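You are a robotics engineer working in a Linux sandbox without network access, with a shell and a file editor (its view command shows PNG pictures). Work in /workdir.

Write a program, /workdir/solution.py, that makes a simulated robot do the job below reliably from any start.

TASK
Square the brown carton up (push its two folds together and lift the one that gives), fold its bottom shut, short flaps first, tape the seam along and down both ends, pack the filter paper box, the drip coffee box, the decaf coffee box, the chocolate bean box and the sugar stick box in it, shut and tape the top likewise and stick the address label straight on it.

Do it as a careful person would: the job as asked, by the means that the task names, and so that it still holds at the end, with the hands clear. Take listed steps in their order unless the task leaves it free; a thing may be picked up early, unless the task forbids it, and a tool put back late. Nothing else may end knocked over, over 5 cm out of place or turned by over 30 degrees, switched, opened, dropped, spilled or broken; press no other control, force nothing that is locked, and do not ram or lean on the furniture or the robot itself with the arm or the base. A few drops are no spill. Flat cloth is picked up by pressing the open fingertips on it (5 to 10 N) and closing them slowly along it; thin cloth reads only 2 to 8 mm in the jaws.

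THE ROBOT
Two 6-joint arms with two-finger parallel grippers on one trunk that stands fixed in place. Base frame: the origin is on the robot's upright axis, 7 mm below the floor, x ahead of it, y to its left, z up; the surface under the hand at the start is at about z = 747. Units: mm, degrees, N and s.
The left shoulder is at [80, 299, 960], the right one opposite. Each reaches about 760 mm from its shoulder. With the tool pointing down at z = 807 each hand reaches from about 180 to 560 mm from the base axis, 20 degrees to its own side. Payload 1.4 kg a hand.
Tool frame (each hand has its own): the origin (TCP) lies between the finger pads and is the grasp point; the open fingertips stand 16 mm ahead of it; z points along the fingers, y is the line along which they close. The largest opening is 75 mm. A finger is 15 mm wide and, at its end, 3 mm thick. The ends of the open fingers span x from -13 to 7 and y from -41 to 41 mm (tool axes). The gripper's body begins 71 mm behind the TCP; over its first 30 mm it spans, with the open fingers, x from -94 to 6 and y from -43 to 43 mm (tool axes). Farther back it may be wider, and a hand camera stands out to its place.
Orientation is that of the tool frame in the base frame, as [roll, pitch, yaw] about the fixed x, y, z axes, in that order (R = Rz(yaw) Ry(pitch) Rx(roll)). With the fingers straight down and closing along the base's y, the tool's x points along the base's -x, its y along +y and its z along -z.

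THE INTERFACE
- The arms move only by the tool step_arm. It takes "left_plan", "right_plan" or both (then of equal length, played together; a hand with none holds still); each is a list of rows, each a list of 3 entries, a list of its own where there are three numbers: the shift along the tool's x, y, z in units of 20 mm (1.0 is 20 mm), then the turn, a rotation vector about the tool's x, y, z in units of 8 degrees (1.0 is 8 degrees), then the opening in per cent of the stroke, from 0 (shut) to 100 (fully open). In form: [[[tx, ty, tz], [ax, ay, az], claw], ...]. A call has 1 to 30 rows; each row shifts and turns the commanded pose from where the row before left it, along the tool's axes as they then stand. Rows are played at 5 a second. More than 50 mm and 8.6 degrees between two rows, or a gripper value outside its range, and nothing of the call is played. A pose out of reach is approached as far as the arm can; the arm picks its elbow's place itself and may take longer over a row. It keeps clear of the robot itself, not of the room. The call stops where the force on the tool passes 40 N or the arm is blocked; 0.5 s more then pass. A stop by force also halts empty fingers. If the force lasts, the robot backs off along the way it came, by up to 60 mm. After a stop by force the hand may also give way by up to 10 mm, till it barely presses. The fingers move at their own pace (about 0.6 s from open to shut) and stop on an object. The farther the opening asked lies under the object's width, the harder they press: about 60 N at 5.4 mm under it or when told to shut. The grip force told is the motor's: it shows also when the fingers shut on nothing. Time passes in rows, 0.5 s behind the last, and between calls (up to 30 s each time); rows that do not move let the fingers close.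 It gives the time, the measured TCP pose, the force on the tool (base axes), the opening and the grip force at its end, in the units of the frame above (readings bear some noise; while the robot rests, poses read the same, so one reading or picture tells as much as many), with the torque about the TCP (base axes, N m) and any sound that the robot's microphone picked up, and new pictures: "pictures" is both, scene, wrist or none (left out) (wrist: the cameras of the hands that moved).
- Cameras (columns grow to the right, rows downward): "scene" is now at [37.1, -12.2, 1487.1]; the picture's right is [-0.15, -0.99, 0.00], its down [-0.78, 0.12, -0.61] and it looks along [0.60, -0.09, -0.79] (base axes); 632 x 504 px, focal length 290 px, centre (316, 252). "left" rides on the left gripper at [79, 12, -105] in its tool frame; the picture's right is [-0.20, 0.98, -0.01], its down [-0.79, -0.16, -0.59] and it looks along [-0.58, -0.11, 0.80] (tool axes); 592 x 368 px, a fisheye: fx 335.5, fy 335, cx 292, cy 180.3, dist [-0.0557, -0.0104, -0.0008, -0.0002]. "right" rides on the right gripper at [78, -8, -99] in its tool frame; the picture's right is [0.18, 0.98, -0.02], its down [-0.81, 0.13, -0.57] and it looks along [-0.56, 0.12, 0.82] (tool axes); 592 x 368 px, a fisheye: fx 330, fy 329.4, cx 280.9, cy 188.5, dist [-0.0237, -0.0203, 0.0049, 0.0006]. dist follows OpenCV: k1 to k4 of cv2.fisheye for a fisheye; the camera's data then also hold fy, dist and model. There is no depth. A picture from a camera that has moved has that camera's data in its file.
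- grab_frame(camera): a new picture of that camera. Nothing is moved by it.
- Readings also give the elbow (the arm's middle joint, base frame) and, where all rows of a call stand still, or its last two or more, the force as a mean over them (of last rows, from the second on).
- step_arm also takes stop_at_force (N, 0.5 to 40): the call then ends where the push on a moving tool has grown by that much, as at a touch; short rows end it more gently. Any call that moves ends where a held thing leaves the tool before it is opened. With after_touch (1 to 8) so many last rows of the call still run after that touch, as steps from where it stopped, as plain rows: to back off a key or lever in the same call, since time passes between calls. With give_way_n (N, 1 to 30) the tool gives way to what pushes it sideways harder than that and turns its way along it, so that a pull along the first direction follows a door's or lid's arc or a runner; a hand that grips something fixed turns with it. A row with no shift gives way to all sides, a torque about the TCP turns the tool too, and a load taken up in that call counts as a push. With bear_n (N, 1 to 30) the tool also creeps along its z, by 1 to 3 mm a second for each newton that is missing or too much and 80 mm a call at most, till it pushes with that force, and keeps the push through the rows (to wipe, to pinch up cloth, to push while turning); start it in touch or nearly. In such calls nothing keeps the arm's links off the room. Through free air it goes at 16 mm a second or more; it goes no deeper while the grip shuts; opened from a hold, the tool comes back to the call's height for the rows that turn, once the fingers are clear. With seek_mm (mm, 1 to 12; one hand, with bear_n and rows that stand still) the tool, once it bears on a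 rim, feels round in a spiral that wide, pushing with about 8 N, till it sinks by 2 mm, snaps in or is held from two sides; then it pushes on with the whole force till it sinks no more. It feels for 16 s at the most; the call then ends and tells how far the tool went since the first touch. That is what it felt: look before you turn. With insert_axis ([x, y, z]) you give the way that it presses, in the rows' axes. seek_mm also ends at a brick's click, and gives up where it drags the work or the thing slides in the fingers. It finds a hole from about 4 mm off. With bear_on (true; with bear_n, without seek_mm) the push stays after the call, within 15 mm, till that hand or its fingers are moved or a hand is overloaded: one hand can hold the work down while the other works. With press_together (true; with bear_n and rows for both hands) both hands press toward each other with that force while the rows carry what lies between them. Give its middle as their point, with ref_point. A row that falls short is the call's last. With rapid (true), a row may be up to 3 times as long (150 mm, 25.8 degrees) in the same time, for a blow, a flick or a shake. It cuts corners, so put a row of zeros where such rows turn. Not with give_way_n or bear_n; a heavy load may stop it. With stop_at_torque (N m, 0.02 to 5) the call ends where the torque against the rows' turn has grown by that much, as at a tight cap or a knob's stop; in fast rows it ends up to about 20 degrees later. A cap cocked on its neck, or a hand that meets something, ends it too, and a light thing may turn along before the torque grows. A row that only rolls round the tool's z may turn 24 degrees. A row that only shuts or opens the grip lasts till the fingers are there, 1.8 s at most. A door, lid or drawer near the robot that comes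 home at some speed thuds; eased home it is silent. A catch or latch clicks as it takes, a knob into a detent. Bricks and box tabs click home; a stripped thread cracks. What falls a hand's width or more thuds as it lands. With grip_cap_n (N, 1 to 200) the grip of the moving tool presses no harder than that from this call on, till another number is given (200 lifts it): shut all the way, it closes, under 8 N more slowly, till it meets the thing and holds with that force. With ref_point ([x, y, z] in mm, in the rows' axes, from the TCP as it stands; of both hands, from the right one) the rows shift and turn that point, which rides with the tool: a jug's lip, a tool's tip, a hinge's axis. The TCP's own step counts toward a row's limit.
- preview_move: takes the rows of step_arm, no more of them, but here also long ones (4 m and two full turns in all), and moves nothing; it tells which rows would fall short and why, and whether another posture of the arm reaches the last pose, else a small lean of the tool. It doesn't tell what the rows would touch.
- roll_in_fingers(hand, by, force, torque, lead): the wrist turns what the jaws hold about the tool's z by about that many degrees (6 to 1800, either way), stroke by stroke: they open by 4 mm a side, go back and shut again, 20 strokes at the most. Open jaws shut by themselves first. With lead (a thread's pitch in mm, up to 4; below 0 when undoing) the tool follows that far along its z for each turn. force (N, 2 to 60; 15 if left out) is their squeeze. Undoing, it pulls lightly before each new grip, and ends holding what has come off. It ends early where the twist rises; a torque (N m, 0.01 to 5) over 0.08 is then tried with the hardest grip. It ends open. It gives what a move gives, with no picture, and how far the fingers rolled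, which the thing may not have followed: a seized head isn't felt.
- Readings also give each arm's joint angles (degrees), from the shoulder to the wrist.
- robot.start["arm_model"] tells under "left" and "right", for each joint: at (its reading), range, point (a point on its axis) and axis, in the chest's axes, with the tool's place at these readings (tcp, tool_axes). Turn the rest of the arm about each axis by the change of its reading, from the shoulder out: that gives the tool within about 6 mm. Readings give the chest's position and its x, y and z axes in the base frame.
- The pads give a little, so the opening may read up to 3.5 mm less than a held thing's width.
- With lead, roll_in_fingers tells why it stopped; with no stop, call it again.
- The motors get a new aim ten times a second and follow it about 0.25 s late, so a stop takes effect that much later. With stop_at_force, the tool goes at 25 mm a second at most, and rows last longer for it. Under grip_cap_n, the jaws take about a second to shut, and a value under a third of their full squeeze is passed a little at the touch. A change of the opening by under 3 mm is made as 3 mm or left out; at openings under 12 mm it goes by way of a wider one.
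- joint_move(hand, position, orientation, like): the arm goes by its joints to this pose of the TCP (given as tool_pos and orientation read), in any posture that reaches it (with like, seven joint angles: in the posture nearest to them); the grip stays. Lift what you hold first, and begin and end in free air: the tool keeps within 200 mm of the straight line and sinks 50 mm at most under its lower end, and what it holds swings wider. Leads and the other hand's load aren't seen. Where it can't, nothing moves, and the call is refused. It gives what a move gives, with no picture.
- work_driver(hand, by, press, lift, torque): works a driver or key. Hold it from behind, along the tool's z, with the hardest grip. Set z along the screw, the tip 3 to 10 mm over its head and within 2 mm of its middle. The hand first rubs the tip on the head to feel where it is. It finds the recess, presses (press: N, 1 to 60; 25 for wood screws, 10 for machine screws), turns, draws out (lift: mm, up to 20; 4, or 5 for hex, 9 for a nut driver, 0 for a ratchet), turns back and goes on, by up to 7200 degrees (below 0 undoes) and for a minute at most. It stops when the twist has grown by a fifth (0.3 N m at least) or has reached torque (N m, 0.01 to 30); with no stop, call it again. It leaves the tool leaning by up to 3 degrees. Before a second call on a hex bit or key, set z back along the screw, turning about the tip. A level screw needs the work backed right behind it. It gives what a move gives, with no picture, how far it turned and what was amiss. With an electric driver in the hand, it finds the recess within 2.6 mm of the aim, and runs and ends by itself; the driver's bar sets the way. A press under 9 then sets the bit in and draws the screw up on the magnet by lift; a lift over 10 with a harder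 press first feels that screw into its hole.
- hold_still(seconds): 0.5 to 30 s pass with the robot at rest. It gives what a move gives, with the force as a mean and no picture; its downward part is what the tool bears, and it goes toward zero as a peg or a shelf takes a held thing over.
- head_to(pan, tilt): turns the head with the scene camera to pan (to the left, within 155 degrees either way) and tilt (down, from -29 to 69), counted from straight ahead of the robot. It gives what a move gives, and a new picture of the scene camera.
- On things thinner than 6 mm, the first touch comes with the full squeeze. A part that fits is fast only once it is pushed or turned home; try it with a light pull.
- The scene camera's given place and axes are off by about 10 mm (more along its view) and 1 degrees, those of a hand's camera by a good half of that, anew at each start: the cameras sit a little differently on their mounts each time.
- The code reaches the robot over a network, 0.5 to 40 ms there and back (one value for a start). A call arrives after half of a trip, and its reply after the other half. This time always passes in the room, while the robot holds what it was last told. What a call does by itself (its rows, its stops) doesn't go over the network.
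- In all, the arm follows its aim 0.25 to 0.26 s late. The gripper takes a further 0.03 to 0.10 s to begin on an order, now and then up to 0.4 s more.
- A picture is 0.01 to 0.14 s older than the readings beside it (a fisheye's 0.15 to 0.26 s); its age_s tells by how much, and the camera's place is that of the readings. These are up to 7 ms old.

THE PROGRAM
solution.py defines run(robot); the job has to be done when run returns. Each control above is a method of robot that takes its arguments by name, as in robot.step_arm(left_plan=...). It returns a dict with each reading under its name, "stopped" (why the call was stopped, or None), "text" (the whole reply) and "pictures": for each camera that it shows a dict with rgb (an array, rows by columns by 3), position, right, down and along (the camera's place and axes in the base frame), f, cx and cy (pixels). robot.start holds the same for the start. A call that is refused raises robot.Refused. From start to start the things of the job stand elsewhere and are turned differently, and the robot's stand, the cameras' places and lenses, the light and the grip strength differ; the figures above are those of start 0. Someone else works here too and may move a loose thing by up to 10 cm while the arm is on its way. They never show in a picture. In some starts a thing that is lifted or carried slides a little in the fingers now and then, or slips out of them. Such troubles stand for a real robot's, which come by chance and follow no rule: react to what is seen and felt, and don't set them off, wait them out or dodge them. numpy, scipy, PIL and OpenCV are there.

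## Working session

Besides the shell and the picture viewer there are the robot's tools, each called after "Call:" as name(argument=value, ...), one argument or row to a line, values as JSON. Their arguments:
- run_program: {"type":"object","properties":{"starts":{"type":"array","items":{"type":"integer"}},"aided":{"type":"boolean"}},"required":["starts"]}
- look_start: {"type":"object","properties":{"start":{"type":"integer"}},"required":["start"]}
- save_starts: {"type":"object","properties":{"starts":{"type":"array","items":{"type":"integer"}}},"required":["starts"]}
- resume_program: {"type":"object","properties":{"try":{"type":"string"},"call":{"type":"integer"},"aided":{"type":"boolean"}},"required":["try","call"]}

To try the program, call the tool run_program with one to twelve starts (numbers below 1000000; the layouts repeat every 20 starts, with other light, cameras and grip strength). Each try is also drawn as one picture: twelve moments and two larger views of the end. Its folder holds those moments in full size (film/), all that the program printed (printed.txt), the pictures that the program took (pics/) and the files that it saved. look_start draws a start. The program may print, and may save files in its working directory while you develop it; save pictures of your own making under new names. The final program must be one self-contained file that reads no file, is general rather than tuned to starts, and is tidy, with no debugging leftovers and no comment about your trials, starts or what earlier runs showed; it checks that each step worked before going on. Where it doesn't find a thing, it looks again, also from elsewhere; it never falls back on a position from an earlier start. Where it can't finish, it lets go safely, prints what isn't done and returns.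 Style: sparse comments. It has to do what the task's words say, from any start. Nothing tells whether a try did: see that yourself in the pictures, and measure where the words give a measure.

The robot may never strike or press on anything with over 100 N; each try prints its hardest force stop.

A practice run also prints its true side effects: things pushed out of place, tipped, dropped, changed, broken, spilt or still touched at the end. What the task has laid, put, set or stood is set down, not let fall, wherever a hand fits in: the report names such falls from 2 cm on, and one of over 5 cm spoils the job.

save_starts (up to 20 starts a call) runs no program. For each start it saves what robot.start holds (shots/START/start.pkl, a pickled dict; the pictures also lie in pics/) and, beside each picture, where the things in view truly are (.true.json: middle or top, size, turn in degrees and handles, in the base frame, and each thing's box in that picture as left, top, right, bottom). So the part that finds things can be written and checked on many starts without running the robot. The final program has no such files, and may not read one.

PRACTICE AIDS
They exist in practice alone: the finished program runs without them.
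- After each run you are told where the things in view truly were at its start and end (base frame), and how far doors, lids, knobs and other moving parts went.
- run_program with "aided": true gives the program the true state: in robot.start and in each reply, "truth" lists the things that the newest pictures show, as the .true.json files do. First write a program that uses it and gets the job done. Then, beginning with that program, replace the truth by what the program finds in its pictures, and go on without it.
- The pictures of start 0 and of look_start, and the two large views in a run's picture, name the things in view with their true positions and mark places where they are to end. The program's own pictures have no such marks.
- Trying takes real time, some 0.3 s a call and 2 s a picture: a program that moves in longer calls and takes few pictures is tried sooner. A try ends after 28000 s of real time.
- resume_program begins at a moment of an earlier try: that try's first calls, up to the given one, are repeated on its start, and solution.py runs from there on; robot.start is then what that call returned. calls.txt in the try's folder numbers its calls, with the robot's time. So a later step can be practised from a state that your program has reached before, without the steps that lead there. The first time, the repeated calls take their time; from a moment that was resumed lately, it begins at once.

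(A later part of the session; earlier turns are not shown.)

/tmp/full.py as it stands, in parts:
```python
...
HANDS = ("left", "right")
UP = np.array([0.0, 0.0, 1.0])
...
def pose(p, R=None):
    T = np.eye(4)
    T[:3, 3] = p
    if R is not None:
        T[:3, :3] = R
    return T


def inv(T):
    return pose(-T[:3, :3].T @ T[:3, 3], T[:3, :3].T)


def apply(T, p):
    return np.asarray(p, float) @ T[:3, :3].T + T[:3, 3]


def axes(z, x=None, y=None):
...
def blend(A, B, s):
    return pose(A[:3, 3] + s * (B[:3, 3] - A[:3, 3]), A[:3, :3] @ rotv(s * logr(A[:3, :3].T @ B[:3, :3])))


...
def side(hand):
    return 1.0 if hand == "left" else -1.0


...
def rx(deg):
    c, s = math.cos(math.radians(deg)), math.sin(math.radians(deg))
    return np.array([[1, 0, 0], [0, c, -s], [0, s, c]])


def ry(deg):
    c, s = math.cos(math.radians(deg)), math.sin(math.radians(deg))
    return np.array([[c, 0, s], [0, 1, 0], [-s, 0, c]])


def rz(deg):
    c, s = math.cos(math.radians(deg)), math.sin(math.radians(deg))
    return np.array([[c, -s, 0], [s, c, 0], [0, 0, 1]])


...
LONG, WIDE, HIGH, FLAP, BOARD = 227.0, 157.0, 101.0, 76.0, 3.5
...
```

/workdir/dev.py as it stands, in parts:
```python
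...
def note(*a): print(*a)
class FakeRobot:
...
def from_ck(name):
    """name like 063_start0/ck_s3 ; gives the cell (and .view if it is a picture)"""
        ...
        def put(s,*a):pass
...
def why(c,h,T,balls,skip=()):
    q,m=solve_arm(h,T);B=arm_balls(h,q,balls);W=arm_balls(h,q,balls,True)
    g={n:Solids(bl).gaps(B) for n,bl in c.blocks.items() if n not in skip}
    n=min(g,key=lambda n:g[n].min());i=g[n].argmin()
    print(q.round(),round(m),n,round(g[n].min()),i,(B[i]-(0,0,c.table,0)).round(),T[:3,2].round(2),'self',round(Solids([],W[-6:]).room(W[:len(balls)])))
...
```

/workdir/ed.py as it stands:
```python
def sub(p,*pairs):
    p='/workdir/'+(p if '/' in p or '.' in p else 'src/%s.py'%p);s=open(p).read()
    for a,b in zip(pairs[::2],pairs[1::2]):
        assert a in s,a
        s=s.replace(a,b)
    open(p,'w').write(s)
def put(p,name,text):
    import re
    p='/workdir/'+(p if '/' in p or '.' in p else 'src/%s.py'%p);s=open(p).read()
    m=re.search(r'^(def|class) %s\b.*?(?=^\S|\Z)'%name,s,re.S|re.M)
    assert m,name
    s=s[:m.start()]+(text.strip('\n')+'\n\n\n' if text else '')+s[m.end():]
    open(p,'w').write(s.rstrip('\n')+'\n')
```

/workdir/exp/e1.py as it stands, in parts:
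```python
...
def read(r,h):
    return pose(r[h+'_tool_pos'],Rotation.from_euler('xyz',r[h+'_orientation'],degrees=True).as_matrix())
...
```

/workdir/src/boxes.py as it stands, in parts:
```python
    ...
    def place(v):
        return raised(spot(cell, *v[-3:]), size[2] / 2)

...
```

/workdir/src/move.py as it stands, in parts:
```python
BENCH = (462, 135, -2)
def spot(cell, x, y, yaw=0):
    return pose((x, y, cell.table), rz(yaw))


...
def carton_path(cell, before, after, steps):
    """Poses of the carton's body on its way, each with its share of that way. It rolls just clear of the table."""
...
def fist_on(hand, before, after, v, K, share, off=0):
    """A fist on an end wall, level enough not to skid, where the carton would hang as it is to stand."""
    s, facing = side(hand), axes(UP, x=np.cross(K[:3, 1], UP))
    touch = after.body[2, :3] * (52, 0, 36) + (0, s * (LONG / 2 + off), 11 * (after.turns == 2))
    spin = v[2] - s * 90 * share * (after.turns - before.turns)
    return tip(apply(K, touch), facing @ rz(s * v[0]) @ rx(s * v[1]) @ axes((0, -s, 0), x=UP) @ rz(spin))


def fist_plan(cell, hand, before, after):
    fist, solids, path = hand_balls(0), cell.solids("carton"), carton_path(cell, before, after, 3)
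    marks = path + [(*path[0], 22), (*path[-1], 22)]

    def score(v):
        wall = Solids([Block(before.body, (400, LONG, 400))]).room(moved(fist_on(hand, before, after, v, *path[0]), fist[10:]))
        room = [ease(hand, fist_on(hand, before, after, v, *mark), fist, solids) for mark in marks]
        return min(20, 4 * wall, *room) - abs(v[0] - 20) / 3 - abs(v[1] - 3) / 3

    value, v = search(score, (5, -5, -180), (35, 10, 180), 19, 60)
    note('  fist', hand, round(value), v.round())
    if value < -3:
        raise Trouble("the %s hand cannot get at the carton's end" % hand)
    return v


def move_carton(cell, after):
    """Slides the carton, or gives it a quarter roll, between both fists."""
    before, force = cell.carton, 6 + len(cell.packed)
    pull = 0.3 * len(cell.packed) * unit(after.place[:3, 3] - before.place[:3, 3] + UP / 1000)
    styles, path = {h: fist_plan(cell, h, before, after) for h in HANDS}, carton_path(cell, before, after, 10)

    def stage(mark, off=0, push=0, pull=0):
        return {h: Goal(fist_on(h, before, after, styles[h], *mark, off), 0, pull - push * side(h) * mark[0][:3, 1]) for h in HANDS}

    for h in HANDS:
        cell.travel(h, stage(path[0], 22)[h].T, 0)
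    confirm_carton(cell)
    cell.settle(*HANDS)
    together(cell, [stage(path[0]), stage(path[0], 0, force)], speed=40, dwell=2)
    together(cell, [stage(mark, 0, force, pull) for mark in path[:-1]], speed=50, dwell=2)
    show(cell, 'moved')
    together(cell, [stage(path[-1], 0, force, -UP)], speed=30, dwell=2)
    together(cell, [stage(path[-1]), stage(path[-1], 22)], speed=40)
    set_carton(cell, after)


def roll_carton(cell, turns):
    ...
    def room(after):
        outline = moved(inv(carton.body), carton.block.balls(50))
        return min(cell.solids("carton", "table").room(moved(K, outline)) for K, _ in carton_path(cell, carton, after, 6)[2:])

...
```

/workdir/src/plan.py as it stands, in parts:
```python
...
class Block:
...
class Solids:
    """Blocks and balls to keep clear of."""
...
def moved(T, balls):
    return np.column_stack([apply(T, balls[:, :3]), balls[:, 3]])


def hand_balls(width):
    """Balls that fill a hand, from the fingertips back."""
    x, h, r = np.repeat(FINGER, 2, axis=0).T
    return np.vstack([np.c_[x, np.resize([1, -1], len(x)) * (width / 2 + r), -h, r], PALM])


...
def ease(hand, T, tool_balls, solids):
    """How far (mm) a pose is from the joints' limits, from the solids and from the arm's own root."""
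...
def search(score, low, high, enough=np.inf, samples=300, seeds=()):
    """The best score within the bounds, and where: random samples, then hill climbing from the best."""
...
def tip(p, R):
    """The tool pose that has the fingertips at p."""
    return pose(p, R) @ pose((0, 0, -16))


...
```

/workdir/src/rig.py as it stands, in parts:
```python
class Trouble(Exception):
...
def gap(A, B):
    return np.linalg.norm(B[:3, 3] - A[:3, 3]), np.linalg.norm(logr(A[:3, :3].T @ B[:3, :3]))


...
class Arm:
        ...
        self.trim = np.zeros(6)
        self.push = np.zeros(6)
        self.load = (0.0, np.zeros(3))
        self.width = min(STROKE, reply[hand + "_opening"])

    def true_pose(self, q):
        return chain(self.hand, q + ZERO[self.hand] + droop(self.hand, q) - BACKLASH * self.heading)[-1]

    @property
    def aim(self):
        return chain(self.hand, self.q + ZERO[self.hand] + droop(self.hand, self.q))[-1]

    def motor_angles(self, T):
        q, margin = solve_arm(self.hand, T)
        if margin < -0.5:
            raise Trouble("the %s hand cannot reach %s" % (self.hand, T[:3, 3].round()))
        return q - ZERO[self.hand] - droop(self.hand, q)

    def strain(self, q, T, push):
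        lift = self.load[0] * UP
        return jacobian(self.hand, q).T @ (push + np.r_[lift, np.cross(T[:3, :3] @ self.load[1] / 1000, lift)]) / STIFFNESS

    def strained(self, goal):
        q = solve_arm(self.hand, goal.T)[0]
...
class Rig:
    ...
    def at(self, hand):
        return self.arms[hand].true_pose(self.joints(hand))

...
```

```bash
cd /workdir && cat src/fold.py; cat dev.py; cat exp/full.py
```

```text
SQUARED_AT = (410, 90, 8)


def squaring_stage(flat, v, angle, force=0, off=0, dip=None):
    """Fingertips at the two folds when the carton has opened by angle; the right fold is the one that rises."""
    shift = v[0] * np.interp(angle, (30, 90), (0, 1))
    left = vec(v[1], LONG / 2 - 1.5 + shift + off, np.interp(angle, (20, 45), (0, 3)))
    right = vec(v[1], shift - LONG / 2 - off, 1) + rx(-angle) @ vec(0, -150, 0)
    push = force * flat[:3, :3] @ (unit(left - right) if dip is None else rx(-dip)[:, 1])
    leans = (rx(-35) @ ry(-v[2]) @ rz(v[3]),
             rx(np.interp(angle, (20, 90), (-18, v[4]))) @ ry(-np.interp(angle, (30, 135), v[5:7])) @ rz(v[7]))
    return {h: Goal(flat @ tip(p, R @ DOWN), 0, f) for h, p, R, f in zip(HANDS, (left, right), leans, (-push * (1, 1, 0), push))}


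def squaring_plan(cell, flat):
    solids, fist, others = cell.solids("carton", "table"), hand_balls(0), cell.solids("carton", "table", "trunk")
    usual = vec(np.clip(SQUARED_AT[1] - flat[1, 3], -130, 0), 0, 10, 0, -35, 15, 25, 0)

    def score(v):
        stages = [squaring_stage(flat, v, 0, off=13)] + [squaring_stage(flat, v, a) for a in (45, 90, 136)]
        poses = [(h, s[h].T) for s in stages[:3] for h in HANDS] + [("right", stages[3]["right"].T)]
        poses += [(h, raised(stages[0][h].T, 50)) for h in HANDS]
        value = min([15, cell.apart(stages[2])] + [ease(h, T, fist, solids) for h, T in poses])
        value = min(value, others.room(Carton(flat @ pose((0, v[0], 0))).block.balls(60)) - 20)
        return value - np.dot(np.abs(v - usual), (0.01, 0.08, 0.04, 0.02, 0.06, 0.04, 0.04, 0.04))

    return search(score, (-200, -25, -5, -30, -35, -5, 5, -30), (40, 25, 35, 30, -15, 35, 50, 30), 14.9, 40, [usual])


def squaring_spot(cell):
    """A place for the flat carton with room for a hand between it and the tape gun."""
    places = (spot(cell, *SQUARED_AT) @ pose((0, y, 0)) for y in range(20, 200, 10))
    return best_of(places, lambda flat: Solids(cell.blocks["gun"]).room(flat_block(flat).balls(20)), 55)


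def dragging_touch(cell, hand, places):
    balls, solids = hand_balls(40)[8:], cell.solids("carton")
    usual = vec(0, 110 * side(hand) - 75, -20 * side(hand), 10)

    def touch(v):
        return tip((*v[:2], 11), slant(v[2], v[3], v[2])) @ pose((-7, 0, 0))

    def score(v):
        poses = [raised(P @ touch(v), z) for P in places for z in (0, 30)]
        return min([20, cell.inland(poses[0][:3, 3]) - 10] + [ease(hand, T, balls, solids) for T in poses]) - np.abs(v - usual).sum() / 30

    return touch(search(score, usual - (110, 40, 40, 5), usual + (110, 60, 40, 35), 19, 60, [usual])[1])


def drag_flat(cell, goal, force=8):
    start = cell.flat
    touches = {h: dragging_touch(cell, h, (start, goal)) for h in HANDS}

    def stage(share, z=0, press=0, pull=0):
        return {h: Goal(raised(blend(start, goal, share) @ H, z), 40, pull * unit((goal @ H - start @ H)[:3, 3]) - press * UP)
                for h, H in touches.items()}

    for h in HANDS:
        cell.travel(h, stage(0, 30)[h].T, 40)
    confirm_carton(cell)
    together(cell, [stage(0), stage(0, 0, force)] + [stage(s, 0, force, 0.4 * force) for s in (0, 0.25, 0.5, 0.75, 1)], speed=45, dwell=2)
    show(cell, 'dragged')
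    together(cell, [stage(1, 0, force), stage(1), stage(1, 30)], speed=60)
    cell.flat, cell.blocks["carton"] = goal, [flat_block(goal)]


def square_up(cell, force=26):
    flat = cell.flat
    value, v = squaring_plan(cell, flat)
    note('square', round(value), v.round())
    if value < -3:
        raise Trouble("the hands cannot get at the carton's folds")
    start = squaring_stage(flat, v, 0, off=13)
    for h in HANDS:
        cell.travel(h, raised(start[h].T, 50), 0)
    confirm_carton(cell)
    cell.settle(*HANDS)
    cell.move({h: [g.T, Goal(g.T, push=-3 * UP)] for h, g in start.items()}, speed=60, dwell=2)
    floor = {h: cell.at(h)[2, 3] - start[h].T[2, 3] + (h == "right") for h in HANDS}
    note(floor)

    def stage(*a, **kw):
        goals = squaring_stage(flat, v, *a, **kw)
        for h in HANDS:
            goals[h].T = raised(goals[h].T, floor[h])
        return goals

    together(cell, [stage(*a) for a in ((0, 0), (0, 7), (10, 9), (10, force))], speed=30, dwell=2)
    show(cell, 'open')
    together(cell, [stage(*a) for a in ((15, force - 4), (22, force - 7), (30, 15), (45, 10), (60, 7), (75, 5), (90, 4))], speed=40)
    show(cell, '90')
    cell.move({"right": stage(95, 7, dip=72)["right"]}, dwell=2)
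    cell.move({"left": [stage(90, off=3)["left"], raised(stage(90, off=30)["left"].T, 50)]}, speed=60)
    set_carton(cell, Carton(flat @ pose((0, v[0], 0))))
    cell.rest("left")
    cell.move({"right": [stage(*a, dip=75)["right"] for a in ((110, 6), (120, 5), (130, 4.5), (136, 4))]}, speed=40, dwell=15)
    show(cell, 'over', 'right')
    back = [stage(*a, dip=75)["right"] for a in ((125, 2), (110, 1), (100, 0))]
    cell.move({"right": back + [raised(back[-1].T, 35)]}, speed=40)


def spring(angle):
    """The force that it takes to fold a long flap this far."""
    return min(0.8 + angle / 17, 7) * (angle > 0)


def flap_stroke(cell, hand, bearing, touch, width, style, last, usual, low, high, beside=None):
    """A function that gives the goal for pushing a flap at some angle; style(v, angle) turns the hand."""
    hinge, solids, balls = cell.carton.hinge(bearing), cell.solids("carton"), hand_balls(width)

    def goal(v, angle, force=0, lower=0):
        face = hinge @ pose((0, 0, 0), ry(-angle))
        return Goal(tip(apply(face, touch - lower * UP), cell.carton.place[:3, :3] @ style(v, angle)), width, -force * face[:3, 0])

    def score(v):
        room = [ease(hand, goal(v, a).T, balls, solids) for a in np.linspace(-25, last, 5)]
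        room += [cell.apart({hand: goal(v, a, spring(a)), other(hand): beside}) + 10 for a in (50, 70, 92) if beside]
        return min(25, *room) - np.abs(v - usual).sum() / 10

    value, v = search(score, low, high, 24.9, 20, [usual])
    note('flap', bearing, round(value), v.round())
    if value < 0:
        raise Trouble("the %s hand cannot get at the carton's flap" % hand)
    return lambda *a: goal(v, *a)


def short_stroke(cell, hand, last):
    def style(v, angle):
        tilt, lean = np.interp(angle, (35, 110, 170), (81, 35, 12)), np.interp(angle, (35, 110), v[::-2])
        return rx(-side(hand) * tilt) @ ry(-lean) @ axes(-UP, x=(0, side(hand), 0)) @ rz(v[1])

    return flap_stroke(cell, hand, 90 * side(hand), (6, 0, 55), 0, style, last, (12, 0, 18), (-5, -20, 5), (14, 20, 30))


def long_strokes(cell):
    def near(v, angle):
        return ry(angle) @ rx(np.interp(angle, (0, 45), (9, 0))) @ ry(-angle - np.interp(angle, (50, 90), v)) @ DOWN

    def far(v, angle):
        return ry(np.interp(angle, (0, 90), v[:2])) @ axes(rx(-v[2]) @ -UP, x=(0, 1, 0)) @ rz(v[3])

    tilt = 75 if cell.carton.turns == 3 else 64
    right = flap_stroke(cell, "right", 180, (3, 20, 58), 60, near, 92, (tilt, 60), (55, 40), (80, 70))
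    return right, flap_stroke(cell, "left", 0, (5, -5, 58), 0, far, 92, (-8, 15, 50, 0), (-10, -5, 30, -30), (5, 20, 60, 30), right(92, 12))


def push_flaps(cell, strokes, *steps, **kw):
    cell.move({h: [stroke(*step) for step in steps] for h, stroke in strokes.items()}, **kw)


def fold_short_flaps(cell, last):
    strokes = {h: short_stroke(cell, h, last) for h in HANDS}
    for h in HANDS:
        cell.travel(h, strokes[h](-22).T, 0)
    confirm_carton(cell)
    cell.settle(*HANDS)
    push_flaps(cell, strokes, (0,), *[(a, min(5, 1 + a / 25)) for a in np.linspace(15, last, 9)], speed=45, dwell=25)
    show(cell, 'short')
    push_flaps(cell, strokes, (last - 20, 2), *[(a,) for a in np.linspace(last - 45, -25, 5)], speed=70)
    cell.carton.flaps[cell.carton.turns // 2, 0] = min(90, 0.58 * last)


def tuck_short_flaps(cell, near):
    """The short flaps spring up: the left hand's sloping edge holds both down till the near long flap covers them."""
    rim, solids, fist = cell.carton.rim, cell.solids("carton"), hand_balls(0)

    def sole(v, z):
        return rim @ pose((26, 0, z), rz(v[0]) @ ry(-v[1])) @ tip((0, -58, 0), axes(rx(-38.3) @ -UP, x=(0, -1, 0)))

    value, v = search(lambda v: min([20] + [ease("left", sole(v, z), fist, solids) for z in (0, 95)]) - np.abs(v).sum() / 4,
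                      (-12, -5), (12, 8), 19.9, 20, [(0, 0)])
    note('sole', round(value), v)
    cell.travel("left", sole(v, 95), 0)
    confirm_carton(cell)
    cell.settle(*HANDS)
    cell.move({"left": [sole(v, 45), Goal(sole(v, 20), push=-3 * UP), Goal(sole(v, 0), push=-6 * UP)]}, speed=40, dwell=2)
    show(cell, 'sole')
    for angle in (0, 10, 25, 48):
        together(cell, [{"left": Goal(sole(v, 0), push=-6 * UP - 0.5 * spring(angle) * rim[:3, 0]), "right": near(angle, spring(angle))}], speed=40, dwell=1)
        show(cell, 'near%d' % angle)
    cell.go("left", sole(v, 95), speed=60)
    show(cell, 'out')


def fold_flaps(cell):
    """The near long flap is pressed home before the far one, so that it keeps the light carton from sliding."""
    top = cell.carton.turns == 3
    fold_short_flaps(cell, 102 if top else 170)
    cell.rest()
    see_carton(cell)
    near, far = long_strokes(cell)
    cell.travel("right", near(-22).T, 60)
    if top:
        tuck_short_flaps(cell, near)
    else:
        cell.travel("left", far(-35, 0, 20).T, 0)
        confirm_carton(cell)
        cell.settle(*HANDS)
        together(cell, [{"right": near(a, spring(a)), "left": far(a / 5, spring(a) * math.cos(math.radians(a)), 20)}
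                        for a in (0, 10, 25, 48)], speed=40, dwell=1)
        show(cell, 'half')
    cell.move({"right": [near(70, spring(70)), near(92, 7), near(92, 12)]}, speed=40)
    if top:
        cell.travel("left", far(-22).T, 0)
    show(cell, 'near')
    cell.move({"left": [far(a, spring(a)) for a in (-10, 0, 10, 25, 45, 70, 92)]}, speed=40, dwell=25)
    show(cell, 'long')
    together(cell, [{"right": near(*a), "left": far(*a)} for a in ((70, 2), (45,), (15,), (-22,))], speed=70)
    cell.carton.flaps[int(top), 1] = 55
    set_carton(cell, cell.carton)
import sys,pickle,json,glob,os
for f in open('/workdir/src/ORDER').read().split():
    exec(open(f'/workdir/src/{f}.py').read())
from PIL import Image
np.set_printoptions(precision=2,suppress=True,linewidth=200)
def load(png):
    d=json.load(open(png[:-4]+'.json'));d['rgb']=np.array(Image.open(png).convert('RGB'));return View(d)
def tile(ims,cols,out='/workdir/v/a.png'):
    h=max(i.shape[0] for i in ims);w=max(i.shape[1] for i in ims)
    cols=min(cols,len(ims))
    W=np.zeros((h*((len(ims)+cols-1)//cols),w*cols,3),np.uint8)
    for k,i in enumerate(ims):
        if i.ndim==2:i=np.dstack([i]*3)
        W[(k//cols)*h:(k//cols)*h+i.shape[0],(k%cols)*w:(k%cols)*w+i.shape[1]]=i
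    Image.fromarray(W).save(out)

def note(*a): print(*a)
class FakeRobot:
    def __init__(s,n): s.start=pickle.load(open(f'/workdir/shots/{n}/start.pkl','rb'))
def load_views(f):
    out=[]
    for d in pickle.load(open(f,'rb')):
        v=View.__new__(View);v.__dict__.update(d);out.append(v)
    return out
def true_things(s):
    return {t['name']:t for c in ('scene','left','right') for t in json.load(open(f'/workdir/shots/{s}/pics/000_{c}.true.json'))['things']}

def ortho(v,F,xr,yr,z,s=3,grid=20):
    X,Y=np.meshgrid(np.arange(xr[0],xr[1],1/s),np.arange(yr[1],yr[0],-1/s))
    P=apply(F,np.dstack([X,Y,np.full_like(X,z)]))
    uv=v.project(P).astype(np.float32)
    im=cv2.remap(v.rgb,uv[...,0],uv[...,1],cv2.INTER_CUBIC)
    im=(255*(im/255.)**0.7).astype(np.uint8)
    if grid:
        for x in range(-(-xr[0]//grid)*grid,xr[1],grid):
            cv2.putText(im,str(x),(int((x-xr[0])*s)-10,10),0,0.35,(255,255,0))
            for y in range(-(-yr[0]//grid)*grid,yr[1],grid):
                cv2.circle(im,(int((x-xr[0])*s),int((yr[1]-y)*s)),1,(0,255,0),-1)
                cv2.putText(im,str(y),(0,int((yr[1]-y)*s)+4),0,0.35,(255,255,0))
    return im
def use_cal(s):
    d=pickle.load(open(f'/workdir/cal/{s}.pkl','rb'))
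    for h in HANDS: ZERO[h],_,FOOTING[h]=d[h]
    return d
def layout(s,boxes=True):
    K=json.load(open(f'/workdir/cal/{s}_truth.json'))
    if isinstance(K,list): K={t['name']:t for t in K}
    K={**true_things(s),**K}
    tp=lambda n:pose(K[n]['centre'],rz(K[n]['yaw']))
    c=Cell.__new__(Cell);c.table=min(t['foot_top_z'][0] for n,t in K.items() if n.endswith('box'))
    c.blocks={'trunk':TRUNK,'table':[Block(pose((600,0,c.table-50)),(1400,3000,100))]}
    for n,t in K.items():
        if n.endswith('box') and boxes: c.blocks[n]=[Block(tp(n),t['size'])]
    c.gun_home=tp('red tape gun');c.blocks['gun']=gun_blocks(c.gun_home)
    c.blocks['feeder']=[Block(tp('address label')@pose((0,20,-37)),(120,145,75))]
    k=K['brown carton inside'];c.flat=pose((*k['top'][:2],c.table),rz(k['yaw']+90))@pose((44.5,0,0))
    if boxes: c.blocks['carton']=[Block(c.flat@pose((0,-75,6)),(253,372,12))]
    c.K=K;return c
def from_ck(name):
    """name like 063_start0/ck_s3 ; gives the cell (and .view if it is a picture)"""
    os.environ['DRY']=os.environ['KEEP']='1';d=os.getcwd();os.chdir('/tmp/dry_start0')
    if 'back_' not in globals(): exec(open('/workdir/exp/common.py').read().replace("LOG=open('log.txt','w')","LOG=sys.stdout"),globals())
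    os.chdir(d)
    if not name: return
    class F(FakeRobot):
        r={}
        def put(s,*a):pass
    c,x=resumed(F(0),(name if name[0]=='/' else '/workdir/runs/'+name)+'.pkl')
    if 'view' in x: c.view=x['view'];c.view.rgb=cv2.imdecode(x['png'],1)
    return c
def why(c,h,T,balls,skip=()):
    q,m=solve_arm(h,T);B=arm_balls(h,q,balls);W=arm_balls(h,q,balls,True)
    g={n:Solids(bl).gaps(B) for n,bl in c.blocks.items() if n not in skip}
    n=min(g,key=lambda n:g[n].min());i=g[n].argmin()
    print(q.round(),round(m),n,round(g[n].min()),i,(B[i]-(0,0,c.table,0)).round(),T[:3,2].round(2),'self',round(Solids([],W[-6:]).room(W[:len(balls)])))
IMS=[]
def spy(size=260,only=None):
    """draw every match() into IMS"""
    global match
    M=match
    def match(layers,*a):
        out=M(layers,*a);v=out[0]
        view,w,shape=layers[-1];P=view.project(np.vstack(shape(v)));c=(P.max(0)+P.min(0))/2;r=np.ptp(P,axis=0).max()*0.72;k=size/(2*r)
        A=np.array([[k,0,(r-c[0])*k],[0,k,(r-c[1])*k]])
        for im,sh in [((255*(view.rgb/255.)**0.7).astype(np.uint8),shape)]+[(np.dstack([(w*100+128).astype(np.uint8)]*3),sh) for _,w,sh in layers][:only]:
            im=cv2.warpAffine(im,A,(size,size),flags=cv2.INTER_NEAREST)
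            for p in sh(v): cv2.polylines(im,[cv2.convexHull(((view.project(p)-c+r)*k).round().astype(np.int32))],True,(0,255,0))
            IMS.append(im)
        return out
def vnote(*a): print(*a)
def run(robot):
    R=Cell(robot);truth(robot.start)
    try: run_steps(R)
    except Exception: note('CRASH',traceback.format_exc()[-900:])
    away(robot)
```

```bash
cd /workdir && ls /tmp/dry_start8/ | head -30; cat > t1.py <<'E'
exec(open('/workdir/dev.py').read())
for ck in ('ck_s3','ck_s6'):
  c=from_ck('/tmp/dry_start8/'+ck)
  for k in range(1 if ck=='ck_s3' else 2):
    before=c.carton.at(c.carton.place,k);after=before.at(spot(c,*BENCH),1)
    print(before.turns,before.place[:3,3],c.table)
    for h in HANDS:
        fist, solids, path = hand_balls(0), c.solids("carton"), carton_path(c, before, after, 3)
        marks = path + [(*path[0], 22), (*path[-1], 22)]
        def score(v):
            wall = Solids([Block(before.body, (400, LONG, 400))]).room(moved(fist_on(h, before, after, v, *path[0]), fist[10:]))
            room = [ease(h, fist_on(h, before, after, v, *mark), fist, solids) for mark in marks]
            return min(20, 4 * wall, *room) - abs(v[0] - 20) / 3 - abs(v[1] - 3) / 3
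        value, v = search(score, (5, -5, -180), (35, 10, 180), 19, 60)
        print(h,round(value),v.round())
        for m in marks: why(c,h,fist_on(h,before,after,v,*m),fist,('carton',))
E
python3 t1.py
```

```text
ck_s0.pkl
ck_s1.pkl
ck_s10.pkl
ck_s11.pkl
ck_s2.pkl
ck_s3.pkl
ck_s4.pkl
ck_s5.pkl
ck_s6.pkl
ck_s7.pkl
ck_s8.pkl
ck_s9.pkl
log.txt
0 [410.9  83.6 734.9] 734.9327308952938
left 18 [ 20.   9. 115.]
[-15.  43. 150. -67.  16.  31.] 13 table 39 47 [227. 272.  63.  24.] [ 0.5 -0.9 -0.2] self 154
[-15.  41. 150. -65.  16.  31.] 13 table 45 47 [227. 272.  69.  24.] [ 0.5 -0.9 -0.2] self 149
[-18.  28. 136. -20.  12.  42.] 9 trunk 64 47 [256. 291. 186.  24.] [ 0.4 -0.9 -0.2] self 114
[-19.  34. 117.  18.  10.  48.] 7 chocolate bean box 93 40 [432. 347. 132.  11.] [ 0.4 -0.9 -0.2] self 121
[-20.  49.  96.  46.   9.  54.] 7 chocolate bean box 63 30 [462. 341. 107.  12.] [ 0.3 -0.9 -0.2] self 115
[-20.  51.  96.  44.   9.  54.] 7 chocolate bean box 49 30 [462. 341.  93.  12.] [ 0.3 -0.9 -0.2] self 116
[-20.  40. 147. -48.  13.  18.] 10 table 39 47 [224. 294.  63.  24.] [ 0.5 -0.9 -0.2] self 148
[-23.  57.  87.  64.  10.  38.] 8 chocolate bean box 48 30 [463. 363.  93.  12.] [ 0.3 -0.9 -0.2] self 94
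right 5 [ 9.  8. 93.]
[  18.   51.  144.  -82.   20. -109.] 4 gun 10 47 [ 476. -165.   92.   24.] [ 0.   1.  -0.1] self 183
[  18.   50.  145.  -80.   20. -109.] 5 gun 16 47 [ 476. -165.   98.   24.] [ 0.   1.  -0.1] self 182
[ 21.  26. 144. -62.  27. -72.] 24 gun 47 47 [ 468. -156.  129.   24.] [ 0.1  1.  -0.1] self 191
[ 23.  21. 134. -49.  31. -40.] 29 gun 53 47 [ 450. -140.  133.   24.] [ 0.1  1.  -0.1] self 217
[ 23.  30. 123. -48.  35.  -8.] 32 gun 48 47 [ 426. -116.  109.   24.] [ 0.2  1.  -0.1] self 235
[ 23.  32. 124. -51.  35.  -8.] 32 gun 39 47 [ 426. -116.   95.   24.] [ 0.2  1.  -0.1] self 233
[  14.   49.  145.  -74.   16. -115.] 5 gun 10 47 [ 479. -186.   92.   24.] [ 0.   1.  -0.1] self 186
[ 20.  31. 126. -51.  32. -10.] 29 gun 30 47 [ 425. -138.   95.   24.] [ 0.2  1.  -0.1] self 231
1 [462.  135.  734.9] 734.9327308952938
left 18 [ 20.   9. 142.]
[-21.  42. 106.  50.  10. -69.] 7 sugar stick box 26 47 [320. 366.  68.  24.] [ 0.3 -0.9 -0.2] self 207
[-21.  41. 106.  51.  10. -69.] 7 sugar stick box 30 47 [320. 366.  74.  24.] [ 0.3 -0.9 -0.2] self 206
[-21.  40. 100.  60.  10. -40.] 7 trunk 104 47 [297. 352. 162.  24.] [ 0.3 -0.9 -0.2] self 149
[-21.  44.  96.  58.  10.  -8.] 7 trunk 103 57 [158. 338. 322.  44.] [ 0.3 -0.9 -0.2] self 118
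[-20.  53.  94.  46.   9.  26.] 7 chocolate bean box 37 40 [465. 364.  82.  11.] [ 0.3 -0.9 -0.2] self 118
[-20.  55.  94.  44.   9.  26.] 7 chocolate bean box 23 40 [465. 364.  68.  11.] [ 0.3 -0.9 -0.2] self 121
[-24.  48.  98.  68.  11. -85.] 8 sugar stick box 26 47 [320. 388.  68.  24.] [ 0.3 -0.9 -0.2] self 191
[-23.  61.  83.  64.  10.  11.] 8 chocolate bean box 23 40 [466. 386.  68.  11.] [ 0.3 -0.9 -0.2] self 98
right 18 [  20.    8. -159.]
[ 29.  37. 140. -77.  51.  16.] 8 table 28 47 [325. -94.  52.  24.] [ 0.4  0.9 -0.1] self 194
[ 29.  36. 140. -76.  51.  16.] 9 table 34 47 [325. -94.  58.  24.] [ 0.4  0.9 -0.1] self 195
[ 26.  27. 137. -65.  48.  45.] 21 trunk 101 47 [294. -77. 137.  24.] [ 0.4  0.9 -0.1] self 206
[ 23.  32. 133. -65.  46.  74.] 21 trunk 101 47 [294. -66. 186.  24.] [ 0.4  0.9 -0.1] self 216
[ 22.  47. 127. -73.  44. 104.] 12 gun 57 38 [470. -98.  97.  11.] [ 0.4  0.9 -0.1] self 194
[ 22.  50. 126. -75.  44. 104.] 10 gun 50 38 [470. -98.  83.  11.] [ 0.4  0.9 -0.1] self 193
[ 25.  36. 143. -79.  48.  15.] 7 table 28 47 [ 324. -116.   52.   24.] [ 0.4  0.9 -0.1] self 188
[ 19.  50. 128. -76.  41. 103.] 9 gun 31 38 [ 470. -120.   83.   11.] [ 0.4  0.9 -0.1] self 186
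2 [462.  135.  734.9] 734.9327308952938
left -4 [26.  8. 89.]
[-22.  51. 114.   0.   8.  16.] 6 chocolate bean box 13 40 [467. 374.  58.  11.] [ 0.4 -0.9 -0.1] self 176
[-22.  50. 114.   1.   8.  16.] 6 chocolate bean box 19 40 [467. 374.  64.  11.] [ 0.4 -0.9 -0.1] self 173
[-22.  47. 115.   4.   8.  46.] 6 chocolate bean box 26 40 [444. 367.  64.  11.] [ 0.4 -0.9 -0.1] self 137
[-21.  48. 117.  -3.   8.  80.] 6 chocolate bean box 26 31 [461. 348.  71.  12.] [ 0.4 -0.9 -0.1] self 139
[-20.  54. 119. -18.   9. 117.] 2 chocolate bean box 3 38 [453. 358.  33.  11.] [ 0.4 -0.9 -0.1] self 159
[-20.  57. 118. -20.   9. 117.] 2 table 2 31 [441. 333.  14.  12.] [ 0.4 -0.9 -0.1] self 157
[-25.  55. 103.  29.   8.  -5.] 5 chocolate bean box 13 40 [467. 396.  58.  11.] [ 0.4 -0.9 -0.1] self 174
[-23.  58. 109.   9.   8.  95.] 5 sugar stick box -1 40 [393. 353.  18.  11.] [ 0.4 -0.9 -0.1] self 152
right 2 [  17.   10. -145.]
[ 26.  47. 131. -74.  45.  25.] 11 table 6 47 [330. -94.  30.  24.] [ 0.3  0.9 -0.2] self 211
[ 26.  45. 132. -73.  45.  25.] 12 table 12 47 [330. -94.  36.  24.] [ 0.3  0.9 -0.2] self 211
[ 23.  42. 129. -66.  43.  54.] 19 table 83 47 [309. -79. 107.  24.] [ 0.3  0.9 -0.2] self 219
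[ 21.  46. 125. -66.  41.  84.] 19 gun 64 38 [484. -99. 106.  11.] [ 0.3  0.9 -0.2] self 215
[ 21.  57. 120. -71.  41. 113.] 3 gun 23 42 [ 443. -135.  105.   31.] [ 0.3  0.9 -0.2] self 177
[ 21.  60. 119. -73.  41. 113.] 3 gun 10 42 [ 443. -135.   90.   31.] [ 0.3  0.9 -0.2] self 175
[ 22.  46. 134. -75.  42.  24.] 10 table 6 47 [ 329. -116.   30.   24.] [ 0.3  0.9 -0.2] self 208
[ 18.  59. 121. -74.  38. 112.] 4 gun 6 42 [ 442. -157.   90.   31.] [ 0.3  0.9 -0.2] self 172
```

```bash
cd /workdir && cat > t2.py <<'E'
exec(open('/workdir/ed.py').read())
put('move','carton_path','''def carton_path(before, after, steps):
    """Poses of the carton's body on its way, each with the angle that it has rolled over its far lower edge."""
    rolled, way = after.turns - before.turns, []
    A, B = before.place @ pose((rolled * after.height, 0, 0)), after.place @ pose((-rolled * before.height, 0, 0))
    for s in np.linspace(0, 1, steps + 1):
        lift, angle = rolled * np.interp(s, (0, 0.55, 0.75), (8, 10, 14 if after.turns == 1 else 1)), 90 * rolled * s
        edge = blend(A, B, min(1, s + 0.6 * rolled * s)) @ pose((0, 0, lift), ry(angle))
        way.append((edge @ inv(A) @ before.body, angle))
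    return [(before.body, 0)] + way + [(after.body, 90 * rolled)]
''')
put('move','fist_on','''def fist_on(hand, after, v, K, angle, off=0):
    """A fist on an end wall, level enough not to skid. It rolls along by v[3]; beyond that the carton pivots on it."""
    s, facing = side(hand), axes(UP, x=np.cross(K[:3, 1], UP))
    touch = after.body[2, :3] * (52, 0, 36) + (-8 * (after.turns == 3), s * (LONG / 2 + off), 11 * (after.turns == 2))
    return tip(apply(K, touch), facing @ rz(s * v[0]) @ rx(s * v[1]) @ axes((0, -s, 0), x=UP) @ rz(v[2] - s * min(angle, v[3])))
''')
put('move','fist_plan','''def fist_plan(cell, hand, before, after):
    fist, solids, path = hand_balls(0), cell.solids("carton"), carton_path(before, after, 3)
    marks = path + [(*path[0], 22), (*path[-1], 22)]

    def score(v):
        wall = Solids([Block(before.body, (400, LONG, 400))]).room(moved(fist_on(hand, after, v, *path[0]), fist[10:]))
        room = [ease(hand, fist_on(hand, after, v, *mark), fist, solids) for mark in marks]
        return min(20, 4 * wall, *room) - abs(v[0] - 20) / 3 - abs(v[1] - 3) / 3 - (90 - v[3]) / 10

    value, v = search(score, (5, -5, -180, 85 if after.turns == 1 else 55), (35, 10, 180, 90), 18, 60)
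    note('  fist', hand, round(value), v.round())
    if value < -6:
        raise Trouble("the %s hand cannot get at the carton's end" % hand)
    return v
''')
sub('move','carton_path(cell, before, after, 10)','carton_path(before, after, 10)','fist_on(h, before, after, styles[h]','fist_on(h, after, styles[h]','carton_path(cell, carton, after, 6)','carton_path(carton, after, 6)')
sub('things','''    @property
    def body(self):
        height = (WIDE / 2, HIGH / 2 + FLAP, WIDE / 2, HIGH / 2 + 2)[self.turns]
        return self.place @ pose((0, 0, height), ry(90 * self.turns + 90))
''','''    @property
    def height(self):
        return (WIDE / 2, HIGH / 2 + FLAP, WIDE / 2, HIGH / 2 + 2)[self.turns]

    @property
    def body(self):
        return self.place @ pose((0, 0, self.height), ry(90 * self.turns + 90))
''')
E
python3 t2.py; cat > t1.py <<'E'
exec(open('/workdir/dev.py').read())
for ck in ('ck_s3','ck_s6'):
  c=from_ck('/tmp/dry_start8/'+ck)
  for k in range(1 if ck=='ck_s3' else 2):
    before=c.carton.at(c.carton.place,k);after=before.at(spot(c,*BENCH),1)
    print(before.turns,before.place[:3,3],c.table, gap(carton_path(before,after,3)[-2][0],after.body))
    for h in HANDS:
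        fist, solids, path = hand_balls(0), c.solids("carton"), carton_path(before, after, 3)
        marks = path + [(*path[0], 22), (*path[-1], 22)]
        v=fist_plan(c,h,before,after)
        if before.turns==2:
          for m in marks: T=fist_on(h,after,v,*m);print(T[:3,3].round(),end=' ');why(c,h,T,fist,('carton',))
E
python3 t1.py
```

```text
0 [410.9  83.6 734.9] 734.9327308952938 (np.float64(14.0), np.float64(1.292968977104462e-15))
  fist left 18 [20.  9. 87. 90.]
  fist right 8 [11. 10. 93. 89.]
1 [462.  135.  734.9] 734.9327308952938 (np.float64(1.0000000000001137), np.float64(2.1758530734345547e-16))
  fist left 18 [ 20.   9. 125.  90.]
  fist right 18 [  20.    9. -179.   90.]
2 [462.  135.  734.9] 734.9327308952938 (np.float64(1.0000000000001137), np.float64(2.1758530734345544e-16))
  fist left 0 [ 22.  10. 129.  55.]
[425. 265. 808.] [-20.  50. 106.  28.  10. -42.] 8 sugar stick box 12 47 [320. 357.  39.  24.] [ 0.3 -0.9 -0.2] self 230
[425. 265. 816.] [-20.  48. 107.  30.  10. -42.] 8 sugar stick box 15 47 [320. 357.  47.  24.] [ 0.3 -0.9 -0.2] self 228
[402. 265. 852.] [-22.  46. 106.  42.  11. -23.] 8 sugar stick box 60 34 [383. 347. 100.  11.] [ 0.3 -0.9 -0.2] self 153
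[399. 265. 854.] [-23.  49. 106.  43.  11.  -2.] 8 chocolate bean box 42 40 [437. 372.  79.  11.] [ 0.3 -0.9 -0.2] self 125
[453. 264. 827.] [-20.  57.  96.  28.  10.  15.] 8 chocolate bean box 7 40 [491. 370.  52.  11.] [ 0.3 -0.9 -0.2] self 161
[453. 264. 826.] [-20.  57.  96.  28.  10.  15.] 8 chocolate bean box 6 40 [491. 370.  51.  11.] [ 0.3 -0.9 -0.2] self 161
[425. 287. 808.] [-23.  54.  97.  49.  11. -59.] 8 sugar stick box 6 47 [321. 379.  39.  24.] [ 0.3 -0.9 -0.2] self 213
[453. 286. 826.] [-22.  62.  86.  49.  11.  -0.] 8 chocolate bean box 6 40 [492. 392.  51.  11.] [ 0.3 -0.9 -0.2] self 146
  fist right 9 [  18.   10. -129.   59.]
[417.   8. 808.] [ 25.  51. 130. -76.  46.  42.] 9 table 15 47 [311. -83.  39.  24.] [ 0.3  0.9 -0.2] self 211
[417.   8. 816.] [ 25.  49. 130. -75.  46.  42.] 10 table 23 47 [311. -83.  47.  24.] [ 0.3  0.9 -0.2] self 212
[394.   9. 852.] [ 25.  44. 135. -75.  46.  72.] 10 gun 67 38 [448. -98. 112.  11.] [ 0.3  0.9 -0.2] self 206
[391.   9. 854.] [ 25.  48. 136. -80.  46. 101.] 5 gun 58 44 [ 428. -115.  109.   14.] [ 0.3  0.9 -0.2] self 188
[445.   7. 827.] [ 21.  57. 121. -74.  43.  99.] 12 gun 22 42 [ 436. -134.  101.   31.] [ 0.3  0.9 -0.2] self 199
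[445.   7. 826.] [ 21.  57. 121. -74.  43.  99.] 12 gun 22 42 [ 436. -134.  100.   31.] [ 0.3  0.9 -0.2] self 199
[416. -14. 808.] [ 21.  50. 132. -77.  43.  41.] 8 table 15 47 [ 310. -105.   39.   24.] [ 0.3  0.9 -0.2] self 208
[444. -15. 826.] [ 18.  57. 123. -74.  40.  98.] 11 gun 15 44 [ 481. -139.   81.   14.] [ 0.3  0.9 -0.2] self 194
```

```bash
cd /workdir && cat src/boxes.py
```

```text
# Across, along and above the table, in the carton: one at its left end, two side by side at its right, two on top.
SLOTS = dict(zip(BOXES, ((0, 53, 7), (15, -55, 7), (-17, -55, 7), (0, 45, 35), (-14, -50, 47))))
SQUEEZE = dict(zip(BOXES, (11, 20, 20, 20, 20)))
WEIGHTS = dict(zip(BOXES, (0.5, 2, 2, 1.5, 1.2)))


def box_grip(size, along, pitch, flip=0):
    return pose((0, 0, 0), rz(180 * (flip > 0))) @ pose((along, 0, max(21 - size[2] / 2, size[2] / 2 - 13)), ry(-pitch) @ DOWN)


def packed_block(carton, name):
    x, y, z = SLOTS[name]
    return Block(carton.place @ pose((48 if name == "drip coffee box" else x, y, z + BOXES[name][2] / 2), rz(90)), BOXES[name])


def way_in(carton, name, roll, side_mid, shift, lean_mid, lean_top):
    """Poses of a box from above the carton down to its slot."""
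    (x, y, z), size = SLOTS[name], BOXES[name]
    z += size[2] / 2 + size[1] / 2 * abs(math.sin(math.radians(roll)))
    top = HIGH + FLAP + 28 + size[2] / 2
    marks, keys = (z + 15, (z + top) / 2, top), np.transpose([(x, y, roll), (side_mid, y + shift, lean_mid), (0, y + shift, lean_top)])
    steps = [[np.interp(h, marks, key) for key in keys] + [h] for h in np.r_[np.linspace(top, z + 15, 7), z]]
    return [carton.place @ pose((x, y, h), ry(-lean) @ rz(-90)) for x, y, lean, h in steps]


def packing_plan(cell, carton, name, reach=lambda along, pitch: np.inf):
    size, balls = BOXES[name], hand_balls(BOXES[name][1] + 4)
    packed = [packed_block(carton, n) for n in list(BOXES)[:list(BOXES).index(name)]]
    solids, shaft = Solids(carton.shaft() + packed + cell.blocks["table"]), Solids(carton.shaft())
    corners = Block(np.eye(4), size).balls(200)

    def score(v):
        value, grip = reach(*v[:2]), box_grip(size, *v[:2])
        for B, slack, mouth in zip(way_in(carton, name, *v[2:])[::-1], (6, 6, 4, 2, 0, 0, 0, 0), (9, 9, 6, 3, 0, -3, -3, 0)):
            if value > -40:
                value = min(value, ease("left", B @ grip, balls, solids) + slack, shaft.room(moved(B, corners)) + mouth)
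        return value - abs(v[2]) / 8 - abs(v[0]) * WEIGHTS[name] / 30

    x, end = SLOTS[name][0], size[0] / 2 - 11
    seeds = [(along, pitch, 0, x / 2, -SLOTS[name][1] / 7, 0, 10) for along, pitch in ((10, 42), (-25, 15), (end, -6))]
    value, v = search(score, (-end, -25, -16, -30, -15, -15, -15), (end, 48, 16, 30, 15, 15, 30), 14, 100, seeds)
    return value, v[:2], way_in(carton, name, *v[2:])


def canted(B, roll):
    """A box tipped on one long edge, as it is held when the hand leans to the side."""
    return B @ pose((0, 0, 30 * abs(math.sin(math.radians(roll)))), rx(roll))


def grasp_ease(cell, hand, name, more=()):
    """A measure of how well the hand gets at this box when it lies at B."""
    size, solids = cell.blocks[name][0].size, Solids(cell.solids(name, "table").blocks + list(more))
    balls = hand_balls(size[1] + 18)

    def measure(B, along, pitch, flip, roll=0):
        T = canted(B, roll) @ box_grip(size, along, pitch, flip)
        value = ease(hand, T, balls, solids)
        return (value if value < -100 else min(value, ease(hand, raised(T, 50), balls, solids))) - abs(roll) / 4

    return measure


GRASPS = (-26, -25, -1, -12), (26, 48, 1, 12)


def best_grasp(measure, B):
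    return search(lambda v: measure(B, *v), *GRASPS, 12, 80)


def take_box(cell, hand, name, along, pitch, flip, roll=0):
    B, size = cell.blocks[name][0].T, cell.blocks[name][0].size
    grip = box_grip(size, along, pitch, flip)
    cell.travel(hand, raised(canted(B, roll) @ grip, 50), size[1] + 20)
    cell.settle(hand)
    confirm_box(cell, hand, name)
    T = cell.taken_at = canted(B, roll) @ grip
    cell.move({hand: [raised(T, 35), raised(T, 2)]}, speed=50)
    cell.dry_width = size[1]
    cell.grip(hand, 0, grip_cap_n=SQUEEZE[name])
    if abs(cell.opening(hand) - size[1]) > 5:
        let_go(cell, hand, size[1] + 20)
        raise Trouble("the %s hand missed the %s" % (hand, name))
    del cell.blocks[name]
    cell.hold(hand, name, Block(inv(grip), size).balls(), WEIGHTS[name], inv(grip)[:3, 3])
    cell.go(hand, raised(T, 50), speed=60)
    bstate(cell, name, cell.at(hand) @ inv(grip), hand)


def let_go(cell, hand, width):
    cell.hold(hand)
    cell.grip(hand, width)
    cell.go(hand, raised(cell.aim(hand), 50), speed=80)


def shift_box(cell, name, zone):
    """Sets a box down clear of the zone, where the left hand can take it as packing needs."""
    B, size, plans = cell.blocks[name][0].T, cell.blocks[name][0].size, []
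    carton = Carton(spot(cell, *BENCH), 3)
    grasp, later = packing_plan(cell, carton, name)[1], grasp_ease(cell, "left", name, [carton.block])
    others, zone = cell.solids(name, "table"), Solids(zone)

    def place(v):
        return raised(spot(cell, *v[-3:]), size[2] / 2)

    def fit(v):
        outline = Block(place(v), size).balls(25)
        return min(others.room(outline) - 15, zone.room(outline) + 8, cell.inland(outline).min() - 5, later(place(v), *grasp, 0))

    spots = [(x, y, yaw) for x in range(240, 640, 50) for y in range(280, 640, 50) for yaw in range(-100, 101, 25)]
    spots = sorted(spots, key=fit)[-40:]
    for hand in HANDS:
        measure = grasp_ease(cell, hand, name)

        def score(v):
            value = measure(B, *v[:4])
            return value if value < -100 else min(value + 6, measure(place(v), *v[:2], *v[4:6]), fit(v))

        value, first = best_grasp(measure, B)
        if value > -3:
            seeds = [np.r_[first, flip, 0, s] for s in spots for flip in (-1, 1)]
            plans.append(search(score, GRASPS[0] + (-1, -8, 200, 150, -130), GRASPS[1] + (1, 8, 660, 640, 130), 14, 0, seeds) + (hand,))
    value, v, hand = max(plans, key=lambda plan: plan[0], default=(-1, None, None))
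    if value < 3:
        return False
    note('shift', name, hand, round(value), v.round())
    take_box(cell, hand, name, *v[:4])
    T = canted(place(v), v[5]) @ box_grip(size, *v[:2], v[4])
    cell.travel(hand, raised(T, 50), speed=150)
    cell.go(hand, T, speed=40, dwell=1)
    let_go(cell, hand, size[1] + 18)
    cell.blocks[name] = [Block(place(v), size)]
    bstate(cell, name, place(v))
    return True


def pushed(block, point, shift):
    """Where a box slides to when a finger takes this point of it along."""
    B, spread = block.T, np.sum(block.size[:2] ** 2) / 5
    for _ in range(6):
        arm = np.cross(UP, B[:3, :3] @ point)
        turn = arm @ shift / 6 / (spread + arm @ arm)
        B = pose(B[:3, 3] + shift / 6 - turn * arm, rz(math.degrees(turn)) @ B[:3, :3])
        yield B


def fetch_box(cell, name):
    """Hooks a box that is out of reach, or hemmed in, and draws it to a better place."""
    block, fist = cell.blocks[name][0], hand_balls(0)
    outline, half, own = Block(np.eye(4), block.size).balls(25), block.size / 2, Solids([block])
    solids, others = cell.solids(name), cell.solids(name, "table")
    tight = min(10, others.room(moved(block.T, outline)) - 2)

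    def worth(B):
        way = B[:2, 3] - foot("left")[:2]
        far, reach = np.linalg.norm(way), min(520 + 150 * abs(unit(way) @ B[:2, 0]), 640)
        return -max(far - reach, 260 - far, 0) + 2 * min(others.room(moved(B, outline)) - 30, 0)

    def stroke(v):
        face = rz(90 * int(v[0]))
        point = face @ (np.abs(face.T @ half) * (1, 1.3 * (v[0] % 1 - 0.5), 1))
        R, along = slant(*v[3:]), -block.T[:3, :3] @ face @ rz(v[1])[:, 0]
        touch = tip(apply(block.T, point) - 13 * R[:, 2] / R[2, 2], R)
        return [pose(along * s) @ touch for s in (-30, v[2])], list(pushed(block, point, along * v[2]))

    def score(v):
        (first, last), places = stroke(v)
        clear = min([0, own.room(moved(first, fist)) - 8]
                    + [ease("left", raised(T, z), fist, solids) - 4 for T in (first, last) for z in (0, 30)])
        if clear < -90:
            return 10 * clear
        clear = min([clear, cell.inland(moved(places[-1], outline)).min() - 10] + [others.room(moved(B, outline)) - tight for B in places])
        return 10 * clear + worth(places[-1]) - v[2] / 10 - v[4] / 20 - max(gap(block.T, places[-1])[1] - 45, 0)

    value, v = search(score, (0, -20, 5, -70, 5, -150), (3.999, 20, 100, 70, 66, 150), samples=600)
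    (first, last), places = stroke(v)
    note('fetch', name, round(worth(block.T)), round(value), v.round(1), places[-1][:2, 3].round(), round(heading(places[-1])))
    if value < worth(block.T) + 5:
        return False
    cell.travel("left", raised(first, 30), 0)
    cell.settle("left")
    confirm_box(cell, "left", name)
    back = blend(last, first, 12 / (30 + v[2]))
    cell.move({"left": [first, Goal(last, push=WEIGHTS[name] * unit(last[:3, 3] - first[:3, 3]) / 2), back, raised(back, 35)]}, speed=40)
    cell.blocks[name] = [Block(places[-1], block.size)]
    bstate(cell, name, places[-1])
    return True


def clear_boxes(cell, zone, urgent=None):
    """Moves the boxes out of the zone, and those that the standing carton would put out of reach."""
    standing = [Carton(spot(cell, *BENCH), 3).block]

    def in_the_way(name, zone):
        return Solids(zone).room(cell.blocks[name][0].balls(25)) < -8

    def awkward(name):
        return best_grasp(grasp_ease(cell, "left", name, standing), cell.blocks[name][0].T)[0] < 3

    for _ in range(16):
        see_boxes(cell)
        waiting = sorted((n for n in BOXES if in_the_way(n, zone) or awkward(n)), key=lambda n: cell.blocks[n][0].T[0, 3])
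        stuck = [n for n in waiting if not urgent or in_the_way(n, urgent)]
        if not any(shift_box(cell, n, zone) for n in waiting) and not any(fetch_box(cell, n) for n in stuck):
            break
    note('left', [(n[:5], in_the_way(n, zone)) for n in waiting])


def shove_box(cell, name):
    """Pushes a packed box against the far wall, to make room beside it, while the other hand holds the carton by a flap."""
    carton, (x, y, z), size = cell.carton, SLOTS[name], BOXES[name]
    fist, solids = hand_balls(0), Solids(carton.shaft())
    first, last = x - size[1] / 2 - 13, WIDE / 2 - BOARD - size[1] - 4

    def way(v):
        marks = (first, z + size[2] + 14, -3), (first, z + 18, -3), (last, z + 14, v[1]), (last - 12, z + size[2] + 14, v[1] / 2)
        return [carton.place @ tip((a, y + v[2], h), ry(-lean) @ rz(-90) @ ry(-v[0]) @ DOWN) for a, h, lean in marks]

    value, v = search(lambda v: min([12] + [ease("left", T, fist, solids) for T in way(v)]) - abs(v[2]) / 2 - abs(v[1] - 10) / 4,
                      (0, 0, -5), (50, 14, 15), 11.5, 60)
    note('shove', round(value), v)
    over, down, home, back = way(v)
    pinch = pose(apply(carton.hinge(-90), (FLAP - 16) * UP), carton.place[:3, :3] @ ry(-15) @ DOWN)
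    cell.travel("right", raised(pinch, 50), 56)
    cell.go("right", pinch, speed=50)
    cell.grip("right", 0, grip_cap_n=12)
    cell.move({"left": [Goal(over, 0)] * 3 + [down, home, Goal(home, push=2 * carton.place[:3, 0]), back]}, speed=40)
    cell.grip("right", 30)
    cell.go("right", raised(pinch, 50), speed=60)
    cell.rest("right")


def pack_box(cell, name):
    best = packing_plan(cell, cell.carton, name)[0]
    for _ in range(3):
        see_boxes(cell)
        B, measure = cell.blocks[name][0].T, grasp_ease(cell, "left", name)
        value, grasp, way = packing_plan(cell, cell.carton, name, lambda *g: 2 + max(measure(B, *g, flip) for flip in (-1, 1)))
        note('pack', name, round(best), grasp, round(value))
        if value > min(best - 2.5, 7) or not (shift_box(cell, name, []) or fetch_box(cell, name)):
            break
    take_box(cell, "left", name, *grasp, max((-1, 1), key=lambda flip: measure(B, *grasp, flip)))
    way = [B @ box_grip(BOXES[name], *grasp) for B in way]
    cell.travel("left", way[0], speed=150)
    cell.settle("left")
    confirm_carton(cell)
    cell.move({"left": way[1:]}, speed=50, dwell=1)
    show(cell, 'in', 'left')
    if cell.at("left")[2, 3] > way[-1][2, 3] + 12:
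        cell.move({"left": way[-2::-1]}, speed=70)
        raise Trouble("the %s does not go down into its place" % name)
    cell.hold("left")
    cell.packed.append(name)
    cell.grip("left", BOXES[name][1] + 8)
    if name == "drip coffee box":
        cell.move({"left": way[-2:-5:-1]}, speed=70)
        bstate(cell, name, cell.carton.place)
        shove_box(cell, name)
        way = way[:-2]
    cell.move({"left": way[-2::-1]}, speed=70)
    bstate(cell, name, cell.carton.place)
```

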